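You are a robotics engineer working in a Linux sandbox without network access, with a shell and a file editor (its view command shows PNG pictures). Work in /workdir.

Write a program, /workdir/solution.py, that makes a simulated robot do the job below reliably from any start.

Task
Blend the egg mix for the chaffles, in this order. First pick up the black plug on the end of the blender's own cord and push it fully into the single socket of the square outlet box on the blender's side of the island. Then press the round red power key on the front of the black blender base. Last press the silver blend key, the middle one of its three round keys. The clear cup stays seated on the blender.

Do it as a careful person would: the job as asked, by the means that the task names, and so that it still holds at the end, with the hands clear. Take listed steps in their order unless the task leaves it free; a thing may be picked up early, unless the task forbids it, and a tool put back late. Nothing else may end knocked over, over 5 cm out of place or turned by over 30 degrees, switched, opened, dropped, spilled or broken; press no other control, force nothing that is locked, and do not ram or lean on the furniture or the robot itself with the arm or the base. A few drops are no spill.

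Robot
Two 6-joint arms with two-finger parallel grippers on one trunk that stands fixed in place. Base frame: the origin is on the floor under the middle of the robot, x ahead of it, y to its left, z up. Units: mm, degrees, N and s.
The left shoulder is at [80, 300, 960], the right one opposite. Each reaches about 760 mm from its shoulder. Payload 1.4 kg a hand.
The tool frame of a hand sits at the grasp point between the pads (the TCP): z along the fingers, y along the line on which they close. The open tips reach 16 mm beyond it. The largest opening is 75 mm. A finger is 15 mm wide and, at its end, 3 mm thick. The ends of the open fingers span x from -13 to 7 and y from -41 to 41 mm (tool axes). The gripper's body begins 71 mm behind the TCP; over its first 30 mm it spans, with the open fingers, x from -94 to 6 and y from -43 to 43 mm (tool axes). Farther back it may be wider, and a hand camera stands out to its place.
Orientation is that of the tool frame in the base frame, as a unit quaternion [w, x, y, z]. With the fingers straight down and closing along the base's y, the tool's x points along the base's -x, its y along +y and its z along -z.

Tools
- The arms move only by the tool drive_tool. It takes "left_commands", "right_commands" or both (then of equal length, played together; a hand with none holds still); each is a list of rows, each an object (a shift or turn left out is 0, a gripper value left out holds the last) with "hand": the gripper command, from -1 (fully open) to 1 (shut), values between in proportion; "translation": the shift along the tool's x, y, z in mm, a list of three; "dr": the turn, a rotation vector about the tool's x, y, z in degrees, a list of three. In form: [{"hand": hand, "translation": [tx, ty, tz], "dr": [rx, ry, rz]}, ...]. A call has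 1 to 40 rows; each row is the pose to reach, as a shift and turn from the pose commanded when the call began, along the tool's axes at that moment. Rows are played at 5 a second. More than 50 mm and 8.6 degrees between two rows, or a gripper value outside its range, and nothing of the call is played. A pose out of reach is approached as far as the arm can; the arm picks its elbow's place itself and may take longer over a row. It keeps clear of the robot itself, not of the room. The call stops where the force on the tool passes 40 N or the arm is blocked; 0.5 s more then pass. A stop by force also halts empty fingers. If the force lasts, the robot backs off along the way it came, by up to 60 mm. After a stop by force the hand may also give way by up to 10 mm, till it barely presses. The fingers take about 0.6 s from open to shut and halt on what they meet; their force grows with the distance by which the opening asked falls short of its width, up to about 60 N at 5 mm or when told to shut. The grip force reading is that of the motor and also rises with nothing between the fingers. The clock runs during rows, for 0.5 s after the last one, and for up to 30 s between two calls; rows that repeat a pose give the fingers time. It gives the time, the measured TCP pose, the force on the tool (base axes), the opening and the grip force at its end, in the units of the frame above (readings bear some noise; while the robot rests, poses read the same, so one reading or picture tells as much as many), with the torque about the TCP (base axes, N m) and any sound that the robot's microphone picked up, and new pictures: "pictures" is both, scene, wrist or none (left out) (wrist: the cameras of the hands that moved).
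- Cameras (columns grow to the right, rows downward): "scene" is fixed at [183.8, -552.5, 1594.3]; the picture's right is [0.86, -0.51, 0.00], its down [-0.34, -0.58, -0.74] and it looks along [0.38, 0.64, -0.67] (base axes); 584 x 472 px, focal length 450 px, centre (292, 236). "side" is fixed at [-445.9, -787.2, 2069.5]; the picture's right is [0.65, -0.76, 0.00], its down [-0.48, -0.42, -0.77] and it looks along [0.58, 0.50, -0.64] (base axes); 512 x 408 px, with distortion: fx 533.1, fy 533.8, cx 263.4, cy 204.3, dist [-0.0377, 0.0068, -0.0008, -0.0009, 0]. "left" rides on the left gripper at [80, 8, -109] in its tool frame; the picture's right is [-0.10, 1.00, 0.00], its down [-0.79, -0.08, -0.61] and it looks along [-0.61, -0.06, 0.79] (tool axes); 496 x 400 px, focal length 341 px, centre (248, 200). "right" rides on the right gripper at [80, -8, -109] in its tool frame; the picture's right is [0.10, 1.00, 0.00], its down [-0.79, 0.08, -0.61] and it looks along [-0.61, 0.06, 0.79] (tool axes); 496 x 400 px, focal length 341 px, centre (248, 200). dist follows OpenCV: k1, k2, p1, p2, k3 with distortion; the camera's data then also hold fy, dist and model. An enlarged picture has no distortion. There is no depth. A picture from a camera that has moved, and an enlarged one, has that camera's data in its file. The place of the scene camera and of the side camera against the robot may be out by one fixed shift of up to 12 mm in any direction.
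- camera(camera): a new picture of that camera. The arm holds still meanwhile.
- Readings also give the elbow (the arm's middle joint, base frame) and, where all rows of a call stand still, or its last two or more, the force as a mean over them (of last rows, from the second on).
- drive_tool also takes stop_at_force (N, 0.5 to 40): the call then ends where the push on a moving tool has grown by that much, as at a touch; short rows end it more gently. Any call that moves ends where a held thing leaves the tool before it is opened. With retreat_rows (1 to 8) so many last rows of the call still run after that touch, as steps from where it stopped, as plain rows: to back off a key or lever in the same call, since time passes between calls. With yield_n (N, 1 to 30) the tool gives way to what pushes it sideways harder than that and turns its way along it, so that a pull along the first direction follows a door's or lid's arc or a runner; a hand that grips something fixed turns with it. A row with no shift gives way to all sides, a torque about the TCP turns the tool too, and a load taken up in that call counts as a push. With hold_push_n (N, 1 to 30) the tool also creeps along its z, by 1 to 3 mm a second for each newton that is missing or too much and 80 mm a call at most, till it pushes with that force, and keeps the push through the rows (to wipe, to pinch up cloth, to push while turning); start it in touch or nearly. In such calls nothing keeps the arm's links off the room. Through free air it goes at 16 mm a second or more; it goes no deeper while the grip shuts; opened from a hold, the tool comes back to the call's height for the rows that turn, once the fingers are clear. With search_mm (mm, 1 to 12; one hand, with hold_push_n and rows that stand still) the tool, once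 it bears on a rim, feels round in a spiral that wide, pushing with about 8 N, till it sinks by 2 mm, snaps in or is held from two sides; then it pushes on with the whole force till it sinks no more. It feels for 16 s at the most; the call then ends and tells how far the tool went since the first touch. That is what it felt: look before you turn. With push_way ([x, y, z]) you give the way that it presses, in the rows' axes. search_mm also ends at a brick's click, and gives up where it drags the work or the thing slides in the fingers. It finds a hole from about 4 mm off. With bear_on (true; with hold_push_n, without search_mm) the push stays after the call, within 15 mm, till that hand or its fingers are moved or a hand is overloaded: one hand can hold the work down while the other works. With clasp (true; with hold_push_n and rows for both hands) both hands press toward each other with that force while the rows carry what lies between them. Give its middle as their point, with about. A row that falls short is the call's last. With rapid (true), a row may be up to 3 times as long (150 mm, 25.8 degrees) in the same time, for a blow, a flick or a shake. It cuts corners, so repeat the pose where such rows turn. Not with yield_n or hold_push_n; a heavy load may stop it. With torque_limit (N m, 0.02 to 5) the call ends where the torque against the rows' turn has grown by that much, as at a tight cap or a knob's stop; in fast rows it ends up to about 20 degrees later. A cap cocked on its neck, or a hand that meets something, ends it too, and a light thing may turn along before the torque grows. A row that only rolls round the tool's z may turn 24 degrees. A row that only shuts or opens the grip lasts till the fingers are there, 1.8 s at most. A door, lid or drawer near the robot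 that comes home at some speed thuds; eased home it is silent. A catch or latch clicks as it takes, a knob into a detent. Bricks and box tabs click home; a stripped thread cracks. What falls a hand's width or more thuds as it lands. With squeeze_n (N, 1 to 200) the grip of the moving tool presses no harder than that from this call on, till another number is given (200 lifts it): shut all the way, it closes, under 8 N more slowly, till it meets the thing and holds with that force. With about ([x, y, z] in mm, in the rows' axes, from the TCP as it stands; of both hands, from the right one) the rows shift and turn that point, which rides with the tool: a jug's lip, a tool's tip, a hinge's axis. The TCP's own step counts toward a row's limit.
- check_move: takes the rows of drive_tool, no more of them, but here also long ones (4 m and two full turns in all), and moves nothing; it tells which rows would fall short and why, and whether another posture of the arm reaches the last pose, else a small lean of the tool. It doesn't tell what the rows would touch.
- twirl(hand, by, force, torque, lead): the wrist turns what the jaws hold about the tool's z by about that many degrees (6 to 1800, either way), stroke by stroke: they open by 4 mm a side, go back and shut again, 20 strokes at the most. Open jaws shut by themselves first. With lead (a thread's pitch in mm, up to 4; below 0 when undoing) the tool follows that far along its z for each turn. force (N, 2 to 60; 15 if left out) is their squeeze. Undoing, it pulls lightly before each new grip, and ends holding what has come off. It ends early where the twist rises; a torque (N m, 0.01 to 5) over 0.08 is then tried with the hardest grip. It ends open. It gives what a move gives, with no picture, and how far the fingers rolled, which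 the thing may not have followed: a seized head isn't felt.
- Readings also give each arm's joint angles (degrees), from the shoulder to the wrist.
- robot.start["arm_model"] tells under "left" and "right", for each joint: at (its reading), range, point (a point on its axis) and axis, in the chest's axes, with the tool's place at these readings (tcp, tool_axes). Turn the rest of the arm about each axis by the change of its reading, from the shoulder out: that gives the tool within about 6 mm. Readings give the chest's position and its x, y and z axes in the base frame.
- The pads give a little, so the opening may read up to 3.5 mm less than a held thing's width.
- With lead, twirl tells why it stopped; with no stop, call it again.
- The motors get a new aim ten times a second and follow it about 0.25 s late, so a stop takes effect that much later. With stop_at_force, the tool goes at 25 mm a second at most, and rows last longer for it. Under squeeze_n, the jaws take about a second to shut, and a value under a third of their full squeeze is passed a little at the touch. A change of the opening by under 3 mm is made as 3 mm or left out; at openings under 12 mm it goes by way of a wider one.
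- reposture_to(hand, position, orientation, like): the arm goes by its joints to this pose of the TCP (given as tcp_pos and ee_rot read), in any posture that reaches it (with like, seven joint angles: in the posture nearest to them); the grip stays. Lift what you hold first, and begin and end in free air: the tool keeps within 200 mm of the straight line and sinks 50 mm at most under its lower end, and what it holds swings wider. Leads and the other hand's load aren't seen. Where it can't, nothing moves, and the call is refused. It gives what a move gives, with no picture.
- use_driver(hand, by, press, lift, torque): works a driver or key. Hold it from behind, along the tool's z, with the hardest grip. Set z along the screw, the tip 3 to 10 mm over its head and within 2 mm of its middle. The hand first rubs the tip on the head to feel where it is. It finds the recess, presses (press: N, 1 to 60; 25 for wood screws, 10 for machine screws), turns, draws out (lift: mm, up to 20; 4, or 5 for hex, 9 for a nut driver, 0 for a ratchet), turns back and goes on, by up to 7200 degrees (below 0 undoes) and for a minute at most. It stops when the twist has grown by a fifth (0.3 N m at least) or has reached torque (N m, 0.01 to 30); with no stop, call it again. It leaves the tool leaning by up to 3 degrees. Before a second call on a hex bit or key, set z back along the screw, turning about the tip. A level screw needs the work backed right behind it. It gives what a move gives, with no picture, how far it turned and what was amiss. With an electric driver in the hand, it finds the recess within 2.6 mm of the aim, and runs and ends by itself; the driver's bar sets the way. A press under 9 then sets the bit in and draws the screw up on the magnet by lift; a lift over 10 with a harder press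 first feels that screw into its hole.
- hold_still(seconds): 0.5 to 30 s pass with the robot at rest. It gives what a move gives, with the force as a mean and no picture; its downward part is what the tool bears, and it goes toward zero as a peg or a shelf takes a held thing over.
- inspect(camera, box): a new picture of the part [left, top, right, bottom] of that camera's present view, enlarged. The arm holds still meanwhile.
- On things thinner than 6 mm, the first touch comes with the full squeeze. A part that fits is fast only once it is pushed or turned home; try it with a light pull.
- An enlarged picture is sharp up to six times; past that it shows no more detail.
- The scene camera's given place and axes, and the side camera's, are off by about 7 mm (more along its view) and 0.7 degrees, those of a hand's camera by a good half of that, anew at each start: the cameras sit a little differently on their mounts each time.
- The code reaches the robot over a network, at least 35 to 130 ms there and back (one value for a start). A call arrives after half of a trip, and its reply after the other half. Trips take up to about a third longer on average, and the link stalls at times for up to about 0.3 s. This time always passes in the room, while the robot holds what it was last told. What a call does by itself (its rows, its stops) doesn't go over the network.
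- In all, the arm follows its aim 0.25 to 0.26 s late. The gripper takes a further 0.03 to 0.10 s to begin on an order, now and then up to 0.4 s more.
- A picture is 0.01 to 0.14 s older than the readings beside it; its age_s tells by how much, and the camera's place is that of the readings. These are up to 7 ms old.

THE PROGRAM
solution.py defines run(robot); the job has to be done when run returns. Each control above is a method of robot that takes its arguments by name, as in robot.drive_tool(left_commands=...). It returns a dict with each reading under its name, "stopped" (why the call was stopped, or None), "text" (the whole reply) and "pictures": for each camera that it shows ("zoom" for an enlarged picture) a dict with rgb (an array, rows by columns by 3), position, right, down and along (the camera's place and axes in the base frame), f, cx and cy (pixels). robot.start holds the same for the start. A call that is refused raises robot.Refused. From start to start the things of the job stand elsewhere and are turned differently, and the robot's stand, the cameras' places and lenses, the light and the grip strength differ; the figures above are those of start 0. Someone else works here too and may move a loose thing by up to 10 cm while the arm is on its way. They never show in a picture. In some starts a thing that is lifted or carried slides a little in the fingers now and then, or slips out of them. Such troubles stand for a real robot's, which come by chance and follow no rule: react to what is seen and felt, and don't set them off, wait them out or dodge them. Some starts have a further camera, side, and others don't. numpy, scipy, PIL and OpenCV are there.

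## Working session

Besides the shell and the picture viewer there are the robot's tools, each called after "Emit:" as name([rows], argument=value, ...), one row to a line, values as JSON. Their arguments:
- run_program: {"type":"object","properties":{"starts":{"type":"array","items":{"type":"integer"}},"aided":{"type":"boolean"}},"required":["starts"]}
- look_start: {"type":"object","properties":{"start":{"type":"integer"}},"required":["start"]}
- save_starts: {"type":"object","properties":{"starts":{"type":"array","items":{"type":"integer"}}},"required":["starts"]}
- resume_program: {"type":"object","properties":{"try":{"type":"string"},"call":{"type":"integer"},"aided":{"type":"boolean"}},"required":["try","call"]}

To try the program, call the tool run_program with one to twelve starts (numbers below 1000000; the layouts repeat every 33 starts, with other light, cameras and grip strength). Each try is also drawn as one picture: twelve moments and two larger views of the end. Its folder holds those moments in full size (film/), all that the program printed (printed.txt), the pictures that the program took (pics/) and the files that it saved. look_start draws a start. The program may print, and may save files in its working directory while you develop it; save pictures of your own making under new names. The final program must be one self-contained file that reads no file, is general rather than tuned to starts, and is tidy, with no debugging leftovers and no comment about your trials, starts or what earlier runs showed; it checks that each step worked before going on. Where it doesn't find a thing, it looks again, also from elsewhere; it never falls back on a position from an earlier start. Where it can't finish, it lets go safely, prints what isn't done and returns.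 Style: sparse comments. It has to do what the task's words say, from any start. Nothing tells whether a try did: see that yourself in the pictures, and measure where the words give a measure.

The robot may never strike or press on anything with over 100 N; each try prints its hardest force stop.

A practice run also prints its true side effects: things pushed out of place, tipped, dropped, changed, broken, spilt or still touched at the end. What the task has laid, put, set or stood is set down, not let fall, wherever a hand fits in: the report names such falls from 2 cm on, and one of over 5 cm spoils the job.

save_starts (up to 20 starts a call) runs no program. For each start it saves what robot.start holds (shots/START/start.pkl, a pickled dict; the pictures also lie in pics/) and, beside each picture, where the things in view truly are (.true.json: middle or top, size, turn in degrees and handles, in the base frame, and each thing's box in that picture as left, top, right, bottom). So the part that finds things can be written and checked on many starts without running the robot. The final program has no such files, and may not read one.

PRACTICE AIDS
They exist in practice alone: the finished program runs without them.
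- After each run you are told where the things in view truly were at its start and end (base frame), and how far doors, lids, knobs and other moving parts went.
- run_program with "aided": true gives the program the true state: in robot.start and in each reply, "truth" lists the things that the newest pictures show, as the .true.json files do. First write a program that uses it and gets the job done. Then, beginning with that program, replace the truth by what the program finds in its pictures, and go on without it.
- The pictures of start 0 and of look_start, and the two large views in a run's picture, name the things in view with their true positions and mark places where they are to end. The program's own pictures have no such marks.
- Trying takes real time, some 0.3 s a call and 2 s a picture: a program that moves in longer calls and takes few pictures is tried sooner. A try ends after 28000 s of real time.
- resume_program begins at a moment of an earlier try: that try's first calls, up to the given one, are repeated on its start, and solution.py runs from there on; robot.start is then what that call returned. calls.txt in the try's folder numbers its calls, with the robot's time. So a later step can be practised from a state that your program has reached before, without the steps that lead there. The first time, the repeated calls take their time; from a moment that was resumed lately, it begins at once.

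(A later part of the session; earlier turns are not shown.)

View /workdir/runs/014_start1/shots.png

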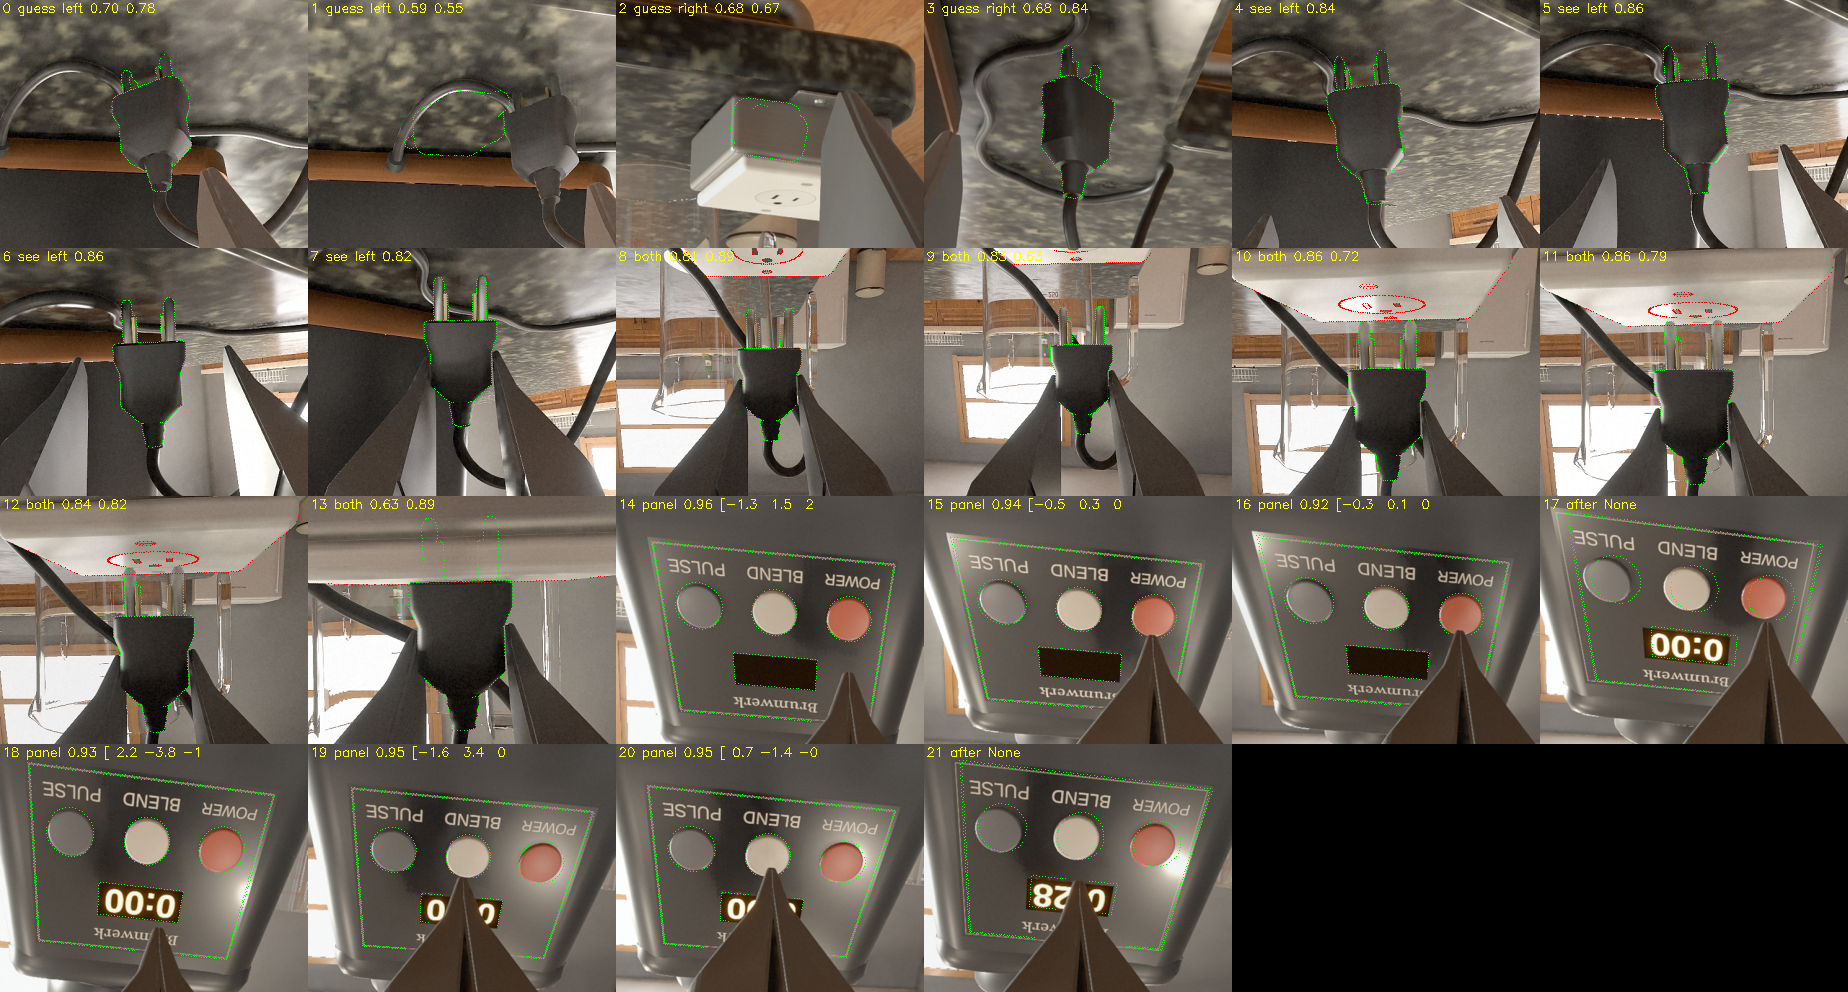

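View /workdir/runs/014_start2/shots.png

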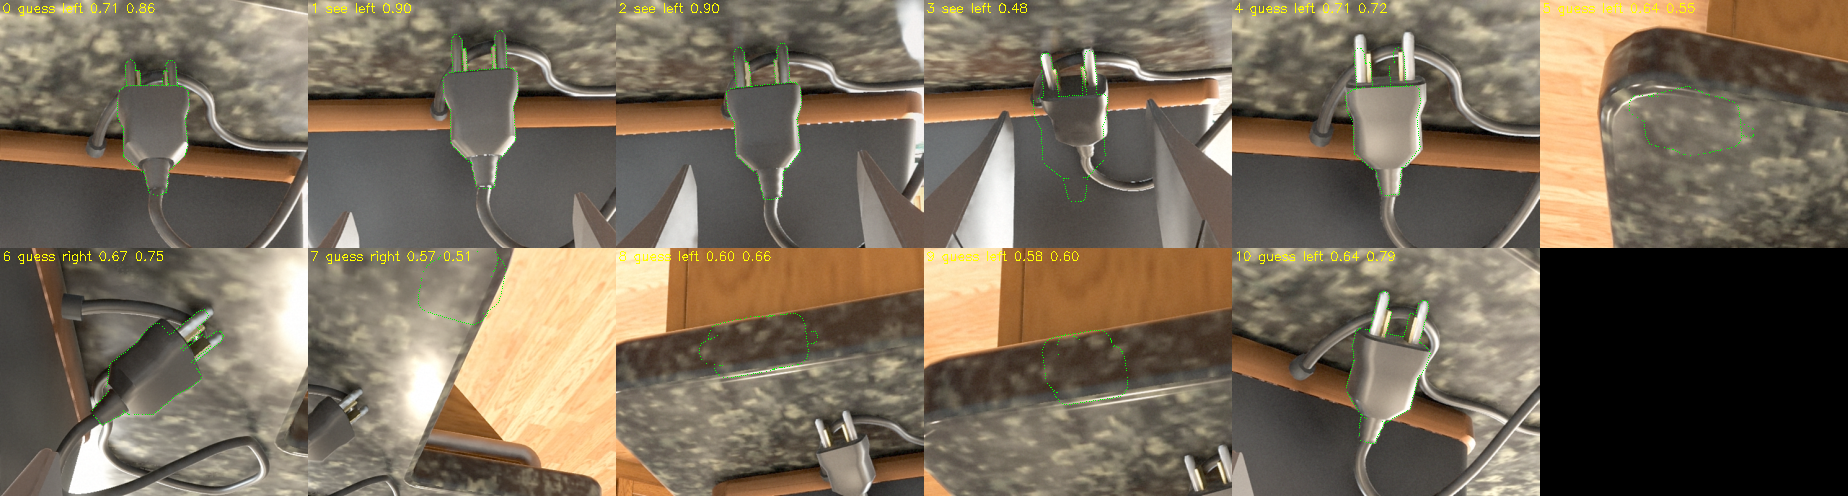

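```bash
cd /workdir && wc -l src/*.py dev/*.py && cat src/a_geom.py src/b_shape.py src/c_view.py
```

```text
   67 src/a_geom.py
  116 src/b_shape.py
  268 src/c_view.py
   63 src/cc_things.py
  165 src/d_arm.py
   72 src/e_find.py
  269 src/f_job.py
   54 dev/core.py
   13 dev/data.py
    3 dev/devsol.py
   26 dev/exp.py
   12 dev/findplug.py
   30 dev/fingfit.py
   15 dev/grid.py
   20 dev/keyrect.py
   46 dev/kin.py
   35 dev/lib.py
   15 dev/mont.py
   23 dev/plugfit.py
   26 dev/prep.py
   31 dev/prep2.py
   18 dev/rec.py
   37 dev/sockfit.py
   20 dev/stiff.py
   11 dev/summ.py
    6 dev/t1.py
   24 dev/tune.py
 1485 total
"""Plug the blender in, then press its power key and its blend key."""
import itertools

import cv2
import numpy as np
from numpy.lib.stride_tricks import sliding_window_view
from scipy.spatial import ConvexHull
from scipy.spatial.transform import Rotation

X, Y, Z = np.eye(3)


# ---------------------------------------------------------------- geometry

def unit(v):
    return v / (np.linalg.norm(v, axis=-1, keepdims=True) + 1e-12)


def rot(degrees):
    return cv2.Rodrigues(np.radians(np.asarray(degrees, float)))[0]


def turn_of(R):
    return np.degrees(Rotation.from_matrix(R[:3, :3]).as_rotvec())


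def pose(at=(0, 0, 0), R=np.eye(3)):
    T = np.eye(4)
    T[:3, :3], T[:3, 3] = R, at
    return T


def inv(T):
    return pose(-T[:3, :3].T @ T[:3, 3], T[:3, :3].T)


def apply(T, points):
    return np.asarray(points, float) @ T[:3, :3].T + T[:3, 3]


def nudged(T, shift=(0, 0, 0), turn=(0, 0, 0)):
    return pose(T[:3, 3] + shift, rot(turn) @ T[:3, :3])


def offset(A, B):
    """Shift (mm) and turn (degrees) that take pose A to pose B, in base axes."""
    return np.r_[B[:3, 3] - A[:3, 3], turn_of(B[:3, :3] @ A[:3, :3].T)]


def gap(A, B):
    d = offset(A, B)
    return np.linalg.norm(d[:3]), np.linalg.norm(d[3:])


def heading(v):
    return np.degrees(np.arctan2(v[1], v[0]))


def level(azimuth):
    return rot(Z * azimuth) @ X


def pointing(azimuth, tilt):
    """Hand axes with the fingers raised by tilt from straight down, toward azimuth."""
    return rot(Z * azimuth) @ rot(-Y * tilt) @ np.diag([-1.0, 1.0, -1.0])


# ------------------------------------------------------------------ shapes

def ring(z, a, b, r, at=(0, 0), steps=5):
    """A rounded rectangle with half sides a and b at height z."""
    r = min(r, a, b)
    angle = np.linspace(0, np.pi / 2, steps)
    quarter = np.c_[a - r + r * np.cos(angle), b - r + r * np.sin(angle)]
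    xy = np.vstack([quarter * s for s in ((1, 1), (-1, 1), (-1, -1), (1, -1))]) + at
    return np.c_[xy, np.full(len(xy), z)]


def loft(*sections, **options):
    return np.vstack([ring(*s, **options) for s in sections])


def loop(points):
    points = np.asarray(points, float)
    return np.stack([points, np.roll(points, -1, 0)], 1)


def oblong(x, y, a, b):
    return loop([(x - a, y - b, 0), (x + a, y - b, 0), (x + a, y + b, 0), (x - a, y + b, 0)])


def circle(x, y, r, z=0):
    angle = np.arange(32) * np.pi / 16
    return loop(np.c_[x + r * np.cos(angle), y + r * np.sin(angle), np.full(32, z)])


def spread(segments, step):
    """Evenly spaced points on a list of segments, with their directions."""
    along = segments[:, 1] - segments[:, 0]
    length = np.linalg.norm(along, axis=1)
    ends = np.cumsum(length)
    s = np.arange(step / 2, ends[-1], step)
    i = np.searchsorted(ends, s)
    tangent = along[i] / length[i, None]
    return segments[i, 1] - tangent * (ends[i] - s)[:, None], tangent, i


class Shape:
    """A union of convex pieces, with marks: (segments, the way their face looks).

    A light shape is brighter than what lies round it and than its marks. Its outline below floor is left out.
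    """

    def __init__(self, pieces, marks=(), step=1.5, contrast=0.001, light=False, floor=-np.inf):
        hulls = [ConvexHull(p) for p in pieces]
        self.pieces = [h.points[h.vertices] for h in hulls]
        planes = [np.unique(h.equations.round(5), axis=0) for h in hulls]
        self.planes = np.vstack(planes)
        self.first = np.cumsum([0] + [len(p) for p in planes[:-1]])
        self.marks = [(spread(m, step)[:2], face) for m, face in marks]
        self.step, self.contrast, self.light, self.floor = step, contrast, light, floor
        corners = np.vstack(self.pieces)
        self.middle = (corners.min(0) + corners.max(0)) / 2
        self.radius = np.linalg.norm(corners - self.middle, axis=1).max()
        self.corners = corners
        self.sketches = {}

    def depth(self, eye, points):
        """How far before each point its ray from the eye enters the shape (-inf: a miss)."""
        rays = points - eye
        reach = np.linalg.norm(rays, axis=1)
        slope = (rays / reach[:, None]) @ self.planes[:, :3].T
        t = -(self.planes[:, :3] @ eye + self.planes[:, 3]) / np.where(slope == 0, 1e-12, slope)
        enter = np.maximum.reduceat(np.where(slope < 0, t, 0), self.first, axis=1)
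        leave = np.minimum.reduceat(np.where(slope >= 0, t, np.inf), self.first, axis=1)
        return reach - np.where(enter < leave, enter, np.inf).min(1)

    def distance(self, points):
        """A lower bound on each point's distance from the shape; below 0 inside it."""
        d = points @ self.planes[:, :3].T + self.planes[:, 3]
        return np.maximum.reduceat(d, self.first, axis=1).min(1)

    def outline(self, eye):
        """Points of the visible edges, as seen from eye, with their outward normals."""
        ahead = unit(self.middle - eye)
        right = unit(np.cross(ahead, np.eye(3)[np.argmin(abs(ahead))]))
        axes = np.stack([right, np.cross(ahead, right), ahead], 1)
        reach = np.linalg.norm(self.middle - eye)
        segments = []
        for piece in self.pieces:
            seen = (piece - eye) @ axes
            flat = (seen[:, :2] / seen[:, 2:] * reach).astype(np.float32)
            segments.append(loop(piece[cv2.convexHull(flat, returnPoints=False)[:, 0]]))
        points, tangent, _ = spread(np.vstack(segments), self.step)
        across = np.cross(tangent, unit(points - eye))
        normals = unit(across)
        keep = (self.depth(eye, points + 0.3 * normals) < -2) & (points[:, 2] > self.floor)
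        keep &= np.random.default_rng(0).random(len(points)) < np.linalg.norm(across, axis=1)
        found = [(points[keep], normals[keep])]
        for (points, tangent), face in self.marks:
            rays = unit(points - eye)
            keep = (rays @ face < -0.15) & (self.depth(eye, points) < 2)
            found.append((points[keep], unit(np.cross(tangent, rays))[keep]))
        return [np.vstack(part) for part in zip(*found)]

    def sketch(self, toward, edges=64, fills=16):
        """A fixed number of outline points and inner points for a way of looking."""
        key = tuple(np.round(toward * 9).astype(int))
        if key not in self.sketches:
            ahead = unit(np.array(key, float))
            eye = self.middle - ahead * 8 * self.radius
            points, normals = self.outline(eye)
            pick = np.linspace(0, len(points) - 1, edges).astype(int)
            inner = points - normals * self.radius * 0.12
            deep = np.ones(len(inner), bool)
            for side in (np.cross(normals, ahead), -np.cross(normals, ahead), -normals):
                deep &= np.isfinite(self.depth(eye, inner + side * self.radius * 0.1))
            inner = np.vstack([inner[deep], self.middle])
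            inner = inner[np.linspace(0, len(inner) - 1, fills).astype(int)]
            self.sketches[key] = points[pick], normals[pick], inner
        return self.sketches[key]


# ---------------------------------------------------------------- pictures

K1, K2, K3, K4 = 1.5, 2.0, 0.5, 2.0


def frame_of(picture):
    axes = np.stack([picture[k] for k in ('right', 'down', 'along')], 1)
    return pose(picture['position'], Rotation.from_matrix(axes).as_matrix())


class View:
    """A picture and its camera. hiders: (shape, pose) pairs that stand in the way."""

    def __init__(self, picture, frame=None, hiders=()):
        self.rgb = picture['rgb']
        self.size = np.array(self.rgb.shape[1::-1])
        self.f = float(picture['f'])
        self.centre = np.array([picture['cx'], picture['cy']]) - 0.5
        self.frame = frame_of(picture) if frame is None else frame
        self.hiders = list(hiders)
        self.tone = cv2.GaussianBlur(np.sqrt(self.rgb / np.float32(255) + 0.01), (0, 0), 0.6)
        fine = self.tone - cv2.GaussianBlur(self.tone, (0, 0), 2)
        self.rough = np.sqrt(sum((cv2.Sobel(fine, -1, *d) / 8) ** 2 for d in ((1, 0), (0, 1))).mean(2))
        # The level of noise and texture that an edge has to stand out from.
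        self.grain = cv2.medianBlur(np.clip(self.rough * 8000, 4, 255).astype(np.uint8), 31) / np.float32(8000)
        r, _, b = np.moveaxis(cv2.blur(self.tone, (5, 5)), 2, 0)
        smooth = 1 / (1 + (cv2.blur(self.rough, (5, 5)) / (K4 * np.percentile(self.grain, 10))) ** 2)
        self.plain = smooth - np.clip((r - b) / (r + b) * 10 - 1.5, 0, 1)
        self.maps = {}

    @property
    def eye(self):
        return self.frame[:3, 3]

    def shift(self, T):
        self.frame = T @ self.frame
        self.hiders = [(shape, T @ place) for shape, place in self.hiders]

    def project(self, points):
        seen = apply(inv(self.frame), points)
        return seen[..., :2] / np.maximum(seen[..., 2:], 1) * self.f + self.centre

    def ray(self, pixel):
        flat = (np.asarray(pixel, float) - self.centre) / self.f
        return unit(np.concatenate([flat, np.ones_like(flat[..., :1])], -1) @ self.frame[:3, :3].T)

    def on_level(self, pixel, z):
        ray = self.ray(pixel)
        return self.eye + ray * (z - self.eye[2]) / np.minimum(ray[..., 2:], -1e-3)

    def shows(self, points, margin=4):
        pixels = self.project(points)
        seen = ((pixels > margin) & (pixels < self.size - margin)).all(1)
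        for shape, place in self.hiders:
            back = inv(place)
            seen &= shape.depth(apply(back, self.eye), apply(back, points)) < 0
        return seen

    def profiles(self, pixels, normals, reach, shape):
        """Strength (0 to 1) of a sharp edge at each pixel's distance along the normals."""
        across = np.arange(-reach - 5, reach + 6)[None, None, :, None]
        along = np.arange(-3, 4)[None, :, None, None]
        n = normals[:, None, None]
        grid = (pixels[:, None, None] + across * n + along * n[..., ::-1] * [1, -1]).astype(np.float32)
        grid = grid.reshape(len(pixels), -1, 2)
        line = cv2.remap(self.tone, grid, None, cv2.INTER_LINEAR, borderMode=cv2.BORDER_REPLICATE)
        line = line.reshape(len(pixels), 7, -1, 3).mean(1)
        slope = (line[:, 2:] - line[:, :-2]) / 2
        sharp = slope[:, 4:-4] - (slope[:, 1:-7] + slope[:, 7:-1]) / 2
        sharp = np.where(sharp * slope[:, 4:-4] > 0, np.minimum(abs(sharp), abs(slope[:, 4:-4])), 0)
        power = (sharp ** 2).mean(2)
        if shape.light:
            power *= slope[:, 4:-4].sum(2) < 0
        around = cv2.dilate(power, np.ones((1, 5), np.uint8))
        u, v = pixels.round().astype(int).T
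        return power / (around + (K1 * self.grain[v, u, None]) ** 2 + shape.contrast ** 2)

    def evidence(self, cell, contrast):
        """Coarse maps of edges, one for each of 8 directions, and a last one of smooth grey."""
        if (cell, contrast) not in self.maps:
            size = tuple(int(n) for n in self.size // cell)
            pool = np.ones((2 * cell + 1,) * 2, np.uint8)
            floor = (K2 * self.grain) ** 2 + contrast ** 2
            v, u = np.mgrid[-8:9, -8:9].astype(np.float32)
            maps = []
            for angle in np.arange(8) * np.pi / 8:
                n, t = u * np.cos(angle) + v * np.sin(angle), v * np.cos(angle) - u * np.sin(angle)
                narrow, wide = (n * np.exp(-0.5 * ((n / s) ** 2 + (t / 2.5) ** 2)) for s in (0.7, 2.2))
                kernel = narrow / (narrow * n).sum() - wide / (wide * n).sum()
                power = (cv2.filter2D(self.tone, -1, kernel.astype(np.float32)) ** 2).mean(2)
                maps.append(cv2.dilate(power / (power + floor), pool))
            usual = cv2.blur(np.mean(maps, 0), (9 * cell,) * 2)
            maps = [m - K3 * usual for m in maps]
            maps.append(self.plain)
            maps = [m[cell // 2::cell, cell // 2::cell][:size[1], :size[0]] for m in maps]
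            self.maps[cell, contrast] = np.clip(np.array(maps) * 100, -100, 100).astype(np.int8)
        return self.maps[cell, contrast]


def edge_terms(view, shape, T, reach):
    """Edge profiles along the shape's outline, and how a change of pose moves each point."""
    points, normals = shape.outline(apply(inv(T), view.eye))
    points, normals = apply(T, points), normals @ T[:3, :3].T
    seen = view.shows(points)
    share = seen.mean()
    points, normals = points[seen], normals[seen]
    if len(points) < 12:
        return None
    pixels = view.project(points)
    tangent = view.project(points + 0.1 * np.cross(normals, unit(points - view.eye))) - pixels
    flat = unit(tangent[:, ::-1] * [1, -1])
    scale = ((view.project(points + 0.1 * normals) - pixels) * flat).sum(1) * 10
    flat, scale = flat * np.sign(scale)[:, None], abs(scale)
    lever = np.cross(points - T[:3, 3], normals) * np.pi / 180
    return view.profiles(pixels, flat, reach, shape), np.c_[normals, lever] * scale[:, None], share


def support(view, shape, T):
    """Mean edge strength on the visible outline, and the share of it that is visible."""
    terms = edge_terms(view, shape, T, 1)
    return (0.0, 0.0) if terms is None else (terms[0].max(1).mean(), terms[2])


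def fit(views, shape, T, trust=(20, 10), slack=None, start=None, blur=(2, 1.2, 0.7, 0.4, 0.2)):
    """Fit a shape's pose to the edges in several views.

    trust: how far (mm, degrees) the pose may lie from T; slack: the same for what each
    view sees, from the common pose. Returns the common pose and each view's own.
    """
    def weight(sigma):
        sigma = np.asarray(sigma, float)
        return np.diag(1 / (np.repeat(sigma, 3) if len(sigma) == 2 else sigma) ** 2)

    prior, count = T, len(views)
    own = [S.copy() for S in start or [T] * count]
    slack = [weight(s) for s in slack or [(0.02, 0.02)] * count]
    for width in blur:
        terms = []
        for view, S in zip(views, own):
            sigma = max(0.8, width * view.f / np.linalg.norm(S[:3, 3] - view.eye))
            reach = int(2.5 * sigma + 2)
            terms.append((edge_terms(view, shape, S, reach), sigma, np.arange(-reach, reach + 1)))
        step = np.zeros((count + 1, 6))
        for _ in range(5):
            A, b = np.zeros((count + 1, 6, count + 1, 6)), np.zeros((count + 1, 6))
            A[0, :, 0] += weight(trust)
            b[0] += weight(trust) @ offset(T, prior)
            for i, (found, sigma, s) in enumerate(terms, 1):
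                W, apart = slack[i - 1], offset(T, own[i - 1])
                A[0, :, 0] += W
                A[i, :, i] += W
                A[0, :, i] -= W
                A[i, :, 0] -= W
                b[0] += W @ apart
                b[i] -= W @ apart
                if found is not None:
                    strength, J, _ = found
                    near = strength ** 2 * np.exp(-0.5 * ((s - (J @ step[i])[:, None]) / sigma) ** 2)
                    mass = near.sum(1) + 1e-9
                    w = mass / (mass + 0.25) / (sigma ** 2 + 1)
                    A[i, :, i] += J.T @ (J * w[:, None])
                    b[i] += J.T @ (w * (near @ s) / mass)
            step = np.linalg.solve(A.reshape(b.size, -1), b.ravel()).reshape(-1, 6)
        T, *own = [nudged(S, d[:3], d[3:]) for S, d in zip([T] + own, step)]
    return T, own


def scan(view, shape, poses, span, grain=1.0):
    """Slide each pose across the picture by up to span mm; gives scores and the best places."""
    poses = np.array(poses)
    middles = poses[:, :3, :3] @ shape.middle + poses[:, :3, 3]
    scale = view.f / np.median((middles - view.eye) @ view.frame[:3, 2])
    cell = max(1, round(grain * scale))
    half = int(np.ceil(span * scale / cell))
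    side = 2 * half + 1
    maps = np.pad(view.evidence(cell, shape.contrast), ((0, 0), (side, side), (side, side)))
    windows = sliding_window_view(maps, (side, side), axis=(1, 2))
    towards = np.einsum('nji,nj->ni', poses[:, :3, :3], unit(middles - view.eye))
    edge, normal, fill = (np.array(part) @ poses[:, :3, :3].transpose(0, 2, 1)
                          for part in zip(*map(shape.sketch, towards)))
    points = np.concatenate([edge, fill], 1) + poses[:, None, :3, 3]
    pixels = view.project(points)
    count = edge.shape[1]
    tangent = np.cross(normal, unit(points[:, :count] - view.eye))
    du, dv = np.moveaxis(view.project(points[:, :count] + tangent) - pixels[:, :count], 2, 0)
    kind = np.full(points.shape[:2], 8)
    kind[:, :count] = np.round(np.arctan2(du, -dv) * 8 / np.pi).astype(int) % 8
    corner = np.clip((pixels + 0.5) // cell + side - half, 0, np.array(windows.shape[2:0:-1]) - 1).astype(int)
    scores, places = [], []
    for i in range(0, len(poses), 50):
        total = windows[kind[i:i + 50], corner[i:i + 50, :, 1], corner[i:i + 50, :, 0]]
        total = total.sum(1, dtype=np.int16).reshape(len(total), -1)
        scores.append(total.max(1) / (100 * kind.shape[1]))
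        places.append(total.argmax(1))
    slide = (np.stack(np.divmod(np.concatenate(places), side)[::-1], 1) - half) * cell
    reach = np.linalg.norm(middles - view.eye, axis=1, keepdims=True)
    poses[:, :3, 3] += view.eye + view.ray(view.project(middles) + slide) * reach - middles
    return np.concatenate(scores), poses


def quality(view, shape, T):
    """Edge support, marked down where much of the outline is out of sight."""
    strength, share = support(view, shape, T)
    return strength * min(1, 0.4 + share)


def locate(view, shape, poses, span, trust=(10, 4), tries=6, grain=1.0):
    """The best fit near any of the poses, as (quality, pose)."""
    scores, places = scan(view, shape, poses, span, grain)
    found = [(0.0, poses[0])]
    for i in np.argsort(-scores)[:tries]:
        T = fit([view], shape, places[i], trust)[0]
        if gap(places[i], T)[1] < 3 * trust[1]:
            found.append((quality(view, shape, T), T))
    return max(found, key=lambda f: f[0])


def around(view, T, depths=(0,), turns=()):
    """A pose, moved along the line of sight and turned about each axis."""
    ray = unit(T[:3, 3] - view.eye)
    turns = [np.zeros(3)] + [axis * t for t in turns for axis in (X, Y, Z, -X, -Y, -Z)]
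    return [nudged(T, ray * d, turn) for d in depths for turn in turns]


def blobs(strength, levels, smallest):
    """Outlines of the patches above each level."""
    for threshold in levels:
        mask = cv2.morphologyEx((strength > threshold).astype(np.uint8), cv2.MORPH_OPEN, np.ones((3, 3)))
        for contour in cv2.findContours(mask, cv2.RETR_EXTERNAL, cv2.CHAIN_APPROX_NONE)[0]:
            if cv2.contourArea(contour) > smallest:
                yield contour[:, 0].astype(np.float32)


def distinct(ranked, apart, count):
    """The best of (score, pose) pairs that lie apart from one another."""
    kept = []
    for score, T in sorted(ranked, key=lambda r: -r[0]):
        if all(np.linalg.norm(T[:3, 3] - K[:3, 3]) > apart for _, K in kept):
            kept.append((score, T))
            if len(kept) == count:
                break
    return kept


def white_squares(view):
    """Poses of what may be the socket's plate."""
    found = []
    for contour in blobs(view.rgb.min(2), range(60, 250, 15), 150):
        flat = view.on_level(contour, WORKTOP + PLATE_HEIGHT)[:, :2].astype(np.float32)
        middle, (a, b), angle = cv2.minAreaRect(flat)
        filled = cv2.contourArea(flat) / (a * b + 1)
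        if 62 < min(a, b) and max(a, b) < 135 and filled > 0.7:
            score = filled - abs(np.log(a / 90)) - abs(np.log(b / 90))
            found.append((score, pose([*middle, WORKTOP + PLATE_HEIGHT], rot(Z * angle))))
    return [T for _, T in distinct(found, 40, 3)]


def red_discs(view):
    """Places of what may be the power key."""
    r, g, b = np.moveaxis(cv2.blur(view.rgb.astype(np.float32), (3, 3)), 2, 0)
    found = []
    for contour in blobs((r - 1.8 * g + 0.8 * b) / (r + 30), (0.14, 0.18, 0.22, 0.27, 0.33), 40):
        middle, (a, b), _ = cv2.fitEllipse(contour)
        filled = cv2.contourArea(contour) / (np.pi / 4 * a * b + 1)
        place = view.eye + view.ray(middle) * view.f * 21 / (max(a, b) + 1)
        if 0.9 < filled < 1.1 and min(a, b) > 0.5 * max(a, b) and abs(place[2] - WORKTOP - KEY_HEIGHT) < 70:
            found.append((min(a, b) / max(a, b) - 5 * abs(1 - filled), pose(place)))
    return [T[:3, 3] for _, T in distinct(found, 60, 3)]
```

```bash
cd /workdir && cat src/cc_things.py src/d_arm.py
```

```text
# ------------------------------------------------------------------ things

def plug_shape():
    """Origin: the middle of the face that bears the pins. z: toward the cord. x: from pin to pin."""
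    pieces = [loft((0, 15, 9, 4.4), (1, 16, 10, 5.4), (7.6, 16, 10, 5.4), (13.7, 13.5, 9.9, 4.9)),
              loft((13.7, 13.5, 9.9, 4.9), (27.9, 14, 10.2, 5.4), (36, 6.6, 7, 5)),
              loft((36, 6, 6, 6), (48, 3.9, 3.9, 3.9))]
    for side in (-1, 1):
        pieces.append(loft((0, 2.4, 2.4, 2.4), (-17, 2.4, 2.4, 2.4), (-19, 1.2, 1.2, 1.2), at=(9.5 * side, 0), steps=4))
        pieces.append(loft((0, 0.75, 3.2, 0), (-12, 0.75, 3.2, 0), at=(6.35 * side, 0), steps=1))
    return Shape(pieces, step=1.0)


def socket_shape():
    """Origin: the middle of the plate's top. x: from slot to slot. y: toward the earth hole."""
    arc = np.linspace(0, np.pi / 2, 5)
    top = [(5 * np.sin(t) - 5, 38 + 5 * np.cos(t), 38 + 5 * np.cos(t), 0.7 + 5 * np.cos(t)) for t in arc]
    marks = [oblong(6.35, 0, 1.15, 4.45), oblong(-6.35, 0, 1.15, 3.45), circle(0, 11.9, 2.5),
             circle(0, 0, 17.8), circle(0, 0, 17.3)[:, ::-1]]
    for y in (-30, 30):
        marks += [circle(0, y, 3), oblong(0, y, 2.8, 0.4)]
    return Shape([loft((-45, 43, 43, 5.7), *top, steps=4)], [(np.vstack(marks), Z)], 1.2, 0.004, light=True, floor=-7)


def panel_shape():
    """Origin: the face of the middle key. x: to the right. z: out of the panel."""
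    keys = [loft((-4, 10.7, 10.7, 10.7), (0, 10.7, 10.7, 10.7), at=(x, 0), steps=7) for x in (-36, 0, 36)]
    marks = [oblong(0, 33.3, 21.8, 9.3), oblong(0, 18.3, 54.4, 45.4), oblong(0, 18.3, 53.6, 44.6)]
    return Shape(keys, [(np.vstack(marks) - Z * 4, Z)], 1.5, 0.004)


def finger_shape(width, margin=0):
    """Both fingers in the tool frame."""
    sections = [(16, -3.5, 5.3, 2), (-12.5, -25.9, 6, 7.5), (-53, -49, 7, 24), (-72, -55, 7, 28)]
    pieces = []
    for side in (-1, 1):
        rings = [[(x, side * (width / 2 + y), z + margin) for x, thick in ((back - margin, 2), (front + margin, t))
                  for y in (-margin, thick + margin)] for z, back, front, t in sections]
        pieces += [np.vstack(rings[:2]), np.vstack(rings[1:])]
    return Shape(pieces, step=1.0, contrast=0.003, floor=-40)


def resting_poses():
    """The plug on its pins, on a flat side and on a narrow side, at every turn, over the origin."""
    leans = [(np.eye(3), 180), (rot(X * 68), 360), (rot(X * 90), 360), (rot(Y * 93), 360)]
    poses = []
    for lean, span in leans:
        for turn in range(0, span, 15):
            R = rot(Z * turn) @ lean
            middle = R @ PLUG.middle
            poses.append(pose([-middle[0], -middle[1], -(PLUG.corners @ R[2]).min()], R))
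    return poses


PLUG, SOCKET, PANEL = plug_shape(), socket_shape(), panel_shape()
PALM = Shape([loft((-62, 52, 50, 5), (-150, 52, 50, 5), at=(-43, 0))])
HAND = np.vstack([PALM.corners, loft((-90, 20, 24, 8), (-130, 20, 24, 8), at=(82, 0), steps=2),
                  loft((-150, 35, 35, 35), (-230, 35, 35, 35), steps=3)])
BLENDER = Shape([loft((0, 93, 114, 20), (212, 76, 80, 20))])
WORKTOP = 914
PLATE_HEIGHT, KEY_HEIGHT = 45, 103        # above the worktop
PANEL_SLOPE = rot(X * 66.4)
BASE_BEHIND_KEYS = 94
# -------------------------------------------------------------------- arms

JOINTS = [0, 1, 3, 4, 5, 6]
STIFFNESS = np.array([80, 80, 80, 10, 10, 10.0])     # N m per radian
OPEN, SHUT = -1.0, 1.0


class Failed(Exception):
    pass


def between(A, B, step, turn):
    d = offset(A, B)
    count = max(1, int(np.ceil(max(np.linalg.norm(d[:3]) / step, np.linalg.norm(d[3:]) / turn))))
    return [nudged(A, d[:3] * i / count, d[3:] * i / count) for i in range(1, count + 1)]


def opening(width):
    return 1 - width / 37.5


class Arm:
    """One arm and its camera. pose is the reading, corrected by what the camera has seen."""

    def __init__(self, robot, side):
        self.robot, self.side = robot, side
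        model, chest = robot.start['arm_model'][side], np.array(robot.start['chest position'])
        self.rest, self.range, self.points, self.axes = (
            np.array(model[k], float)[JOINTS] for k in ('at', 'range', 'point', 'axis'))
        self.points, self.axes = self.points + chest, unit(self.axes)
        self.home = pose(model['tcp'] + chest, Rotation.from_matrix(np.transpose(model['tool_axes'])).as_matrix())
        self.bias = np.eye(4)
        self.read(robot.start)
        self.aim = self.reading
        picture = robot.start['pictures'][side]
        self.size = np.array(picture['rgb'].shape[1::-1])
        self.f = picture['f']
        self.mount = self.given_mount = inv(self.reading) @ frame_of(picture)
        self.calibrated = self.calibrate(View(picture))

    @property
    def pose(self):
        return self.reading @ self.bias

    def read(self, reply):
        w, *xyz = reply[self.side + '_ee_rot']
        self.reading = pose(reply[self.side + '_tcp_pos'], Rotation.from_quat([*xyz, w]).as_matrix())
        self.joints = np.array(reply[self.side + '_joint angles'])[JOINTS]
        self.width = reply[self.side + '_grip_width']

    def calibrate(self, view):
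        """Find how the camera sits on its mount from the fingers that it shows."""
        fingers = finger_shape(self.width)
        score, hand = locate(view, fingers, around(view, self.pose, (-12, -6, 0, 6, 12)), 12, (4, 0.1), 3)
        if score > 0.7:
            self.mount = inv(hand) @ view.frame
        dbg('calib', self.side, score, offset(self.pose, hand))  #DBG
        return score > 0.7

    def correct(self, seen, true, sigma):
        """Correct the reading so that a thing seen at one pose comes to lie at its true one."""
        J = np.eye(6)
        J[:3, 3:] = np.radians(np.cross(np.eye(3), seen[:3, 3] - self.pose[:3, 3])).T
        usual = np.array([3, 3, 6, 3, 3, 3.0])
        A = np.vstack([J / np.array(sigma)[:, None], np.diag(1 / usual)])
        d = np.linalg.lstsq(A, np.r_[offset(seen, true) / sigma, np.zeros(6)], rcond=None)[0]
        change = nudged(self.pose, d[:3], d[3:]) @ inv(self.pose)
        self.bias = inv(self.reading) @ change @ self.pose
        return change

    def forward(self, joints):
        """The tool's pose and its Jacobian (mm and degrees per degree)."""
        T, points, axes = np.eye(4), [], []
        for point, axis, angle in zip(self.points, self.axes, joints - self.rest):
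            points.append(apply(T, point))
            axes.append(T[:3, :3] @ axis)
            R = rot(axis * angle)
            T = T @ pose(point - R @ point, R)
        T = T @ self.home @ self.bias
        return T, np.vstack([np.radians(np.cross(axes, T[:3, 3] - points)).T, np.transpose(axes)])

    def solve(self, goal):
        """Joint angles for a pose, and by how many degrees they keep off their limits."""
        joints, scale = self.joints, np.repeat([1, 3.5], 3)
        low, high = (self.range + [[0, 0], [0, 0], [14, 0], [4, -4], [4, -4], [0, 0]]).T
        for _ in range(25):
            T, J = self.forward(joints)
            error, J = offset(T, goal) * scale, J * scale[:, None]
            if np.linalg.norm(error) < 0.05:
                return joints, np.minimum(joints - low, high - joints).min()
            step = J.T @ np.linalg.solve(J @ J.T + 0.01 * np.eye(6), error)
            joints = np.clip(joints + step * min(1, 25 / abs(step).max()), *self.range.T)
        return joints, -100

    def reaches(self, goal, margin=0):
        return self.solve(goal)[1] > margin

    def play(self, poses, grip=None, **options):
        """Drive through commanded poses."""
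        for first in range(0, len(poses), 40):
            aims = [T @ inv(self.bias) for T in poses[first:first + 40]]
            rows = [dict(translation=T[:3, 3].tolist(), dr=turn_of(T).tolist()) for T in inv(self.aim) @ aims]
            if grip is not None:
                rows[0]['hand'] = grip
            reply = self.robot.drive_tool(**{self.side + '_commands': rows}, **options)
            self.read(reply)
            self.aim = self.reading if reply['stopped'] or gap(self.reading, aims[-1])[0] > 30 else aims[-1]
            if reply['stopped']:
                dbg('STOP', self.side, reply['stopped'])  #DBG
                break
        return reply

    def move(self, *goals, step=35, turn=7, **options):
        """Go by the poses, making up for the way the hand now lags behind its command."""
        lag, here, poses = offset(self.pose, self.aim @ self.bias), self.pose, []
        for goal in goals:
            poses += between(here, goal, step, turn)
            here = goal
        return self.play([nudged(T, lag[:3], lag[3:]) for T in poses + [here]], **options)

    def settle(self, goal, within=2.0, **options):
        for _ in range(3):
            self.move(goal, **options)
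            if gap(self.pose, goal)[0] < within:
                break

    def grip(self, command, rows=3, **options):
        return self.play([self.aim @ self.bias] * rows, command, **options)

    def pushing(self, T, force, at):
        """The pose to command so that the soft arm stands at T while the point `at` pushes with force."""
        joints = self.solve(T)[0]
        here, J = self.forward(joints)
        torque = (np.degrees(J[:3]).T @ force + J[3:].T @ np.cross(at - T[:3, 3], force)) / 1000
        return self.forward(joints + np.degrees(torque / STIFFNESS))[0]

    def hiders(self, margin=1.0):
        return [(finger_shape(self.width, margin), self.pose), (PALM, self.pose)]

    def view(self, picture):
        self.reading = frame_of(picture) @ inv(self.given_mount)
        return View(picture, self.pose @ self.mount, self.hiders())

    def look(self, box=None):
        if box is None:
            return self.view(self.robot.camera(camera=self.side)['pictures'][self.side])
        return self.view(self.robot.inspect(camera=self.side, box=[int(round(n)) for n in box])['pictures']['zoom'])

    def zoom(self, at, size):
        """An enlarged picture about a place, size mm high."""
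        x, y, z = apply(inv(self.pose @ self.mount), at)
        z = max(z, 30)
        half = np.clip(size * self.f / z / self.size[1], 1 / 6, 1) * self.size / 2
        middle = np.clip(np.array([x, y]) * self.f / z + self.size / 2, half, self.size - half)
        return self.look(np.r_[middle - half, middle + half])

    def lookouts(self, at, azimuth, dip, distance):
        """Poses in reach that show a place clear of the fingers, the nearest to the wish first."""
        changes = itertools.product((0, -10, 10, -20, 20), (0, -5, -10, -15), (0, 30, 60, 100, 150))
        for turn, flatter, farther in sorted(changes, key=lambda c: abs(c[0]) / 7 - c[1] / 5 + c[2] / 40):
            eye = at - rot(Z * (azimuth + turn)) @ rot(Y * (dip + flatter)) @ X * (distance + farther)
            R = pointing(azimuth + turn, 66 - dip - flatter)
            T = pose(eye - R @ self.mount[:3, 3], R)
            if self.reaches(T, 3):
                yield T
```

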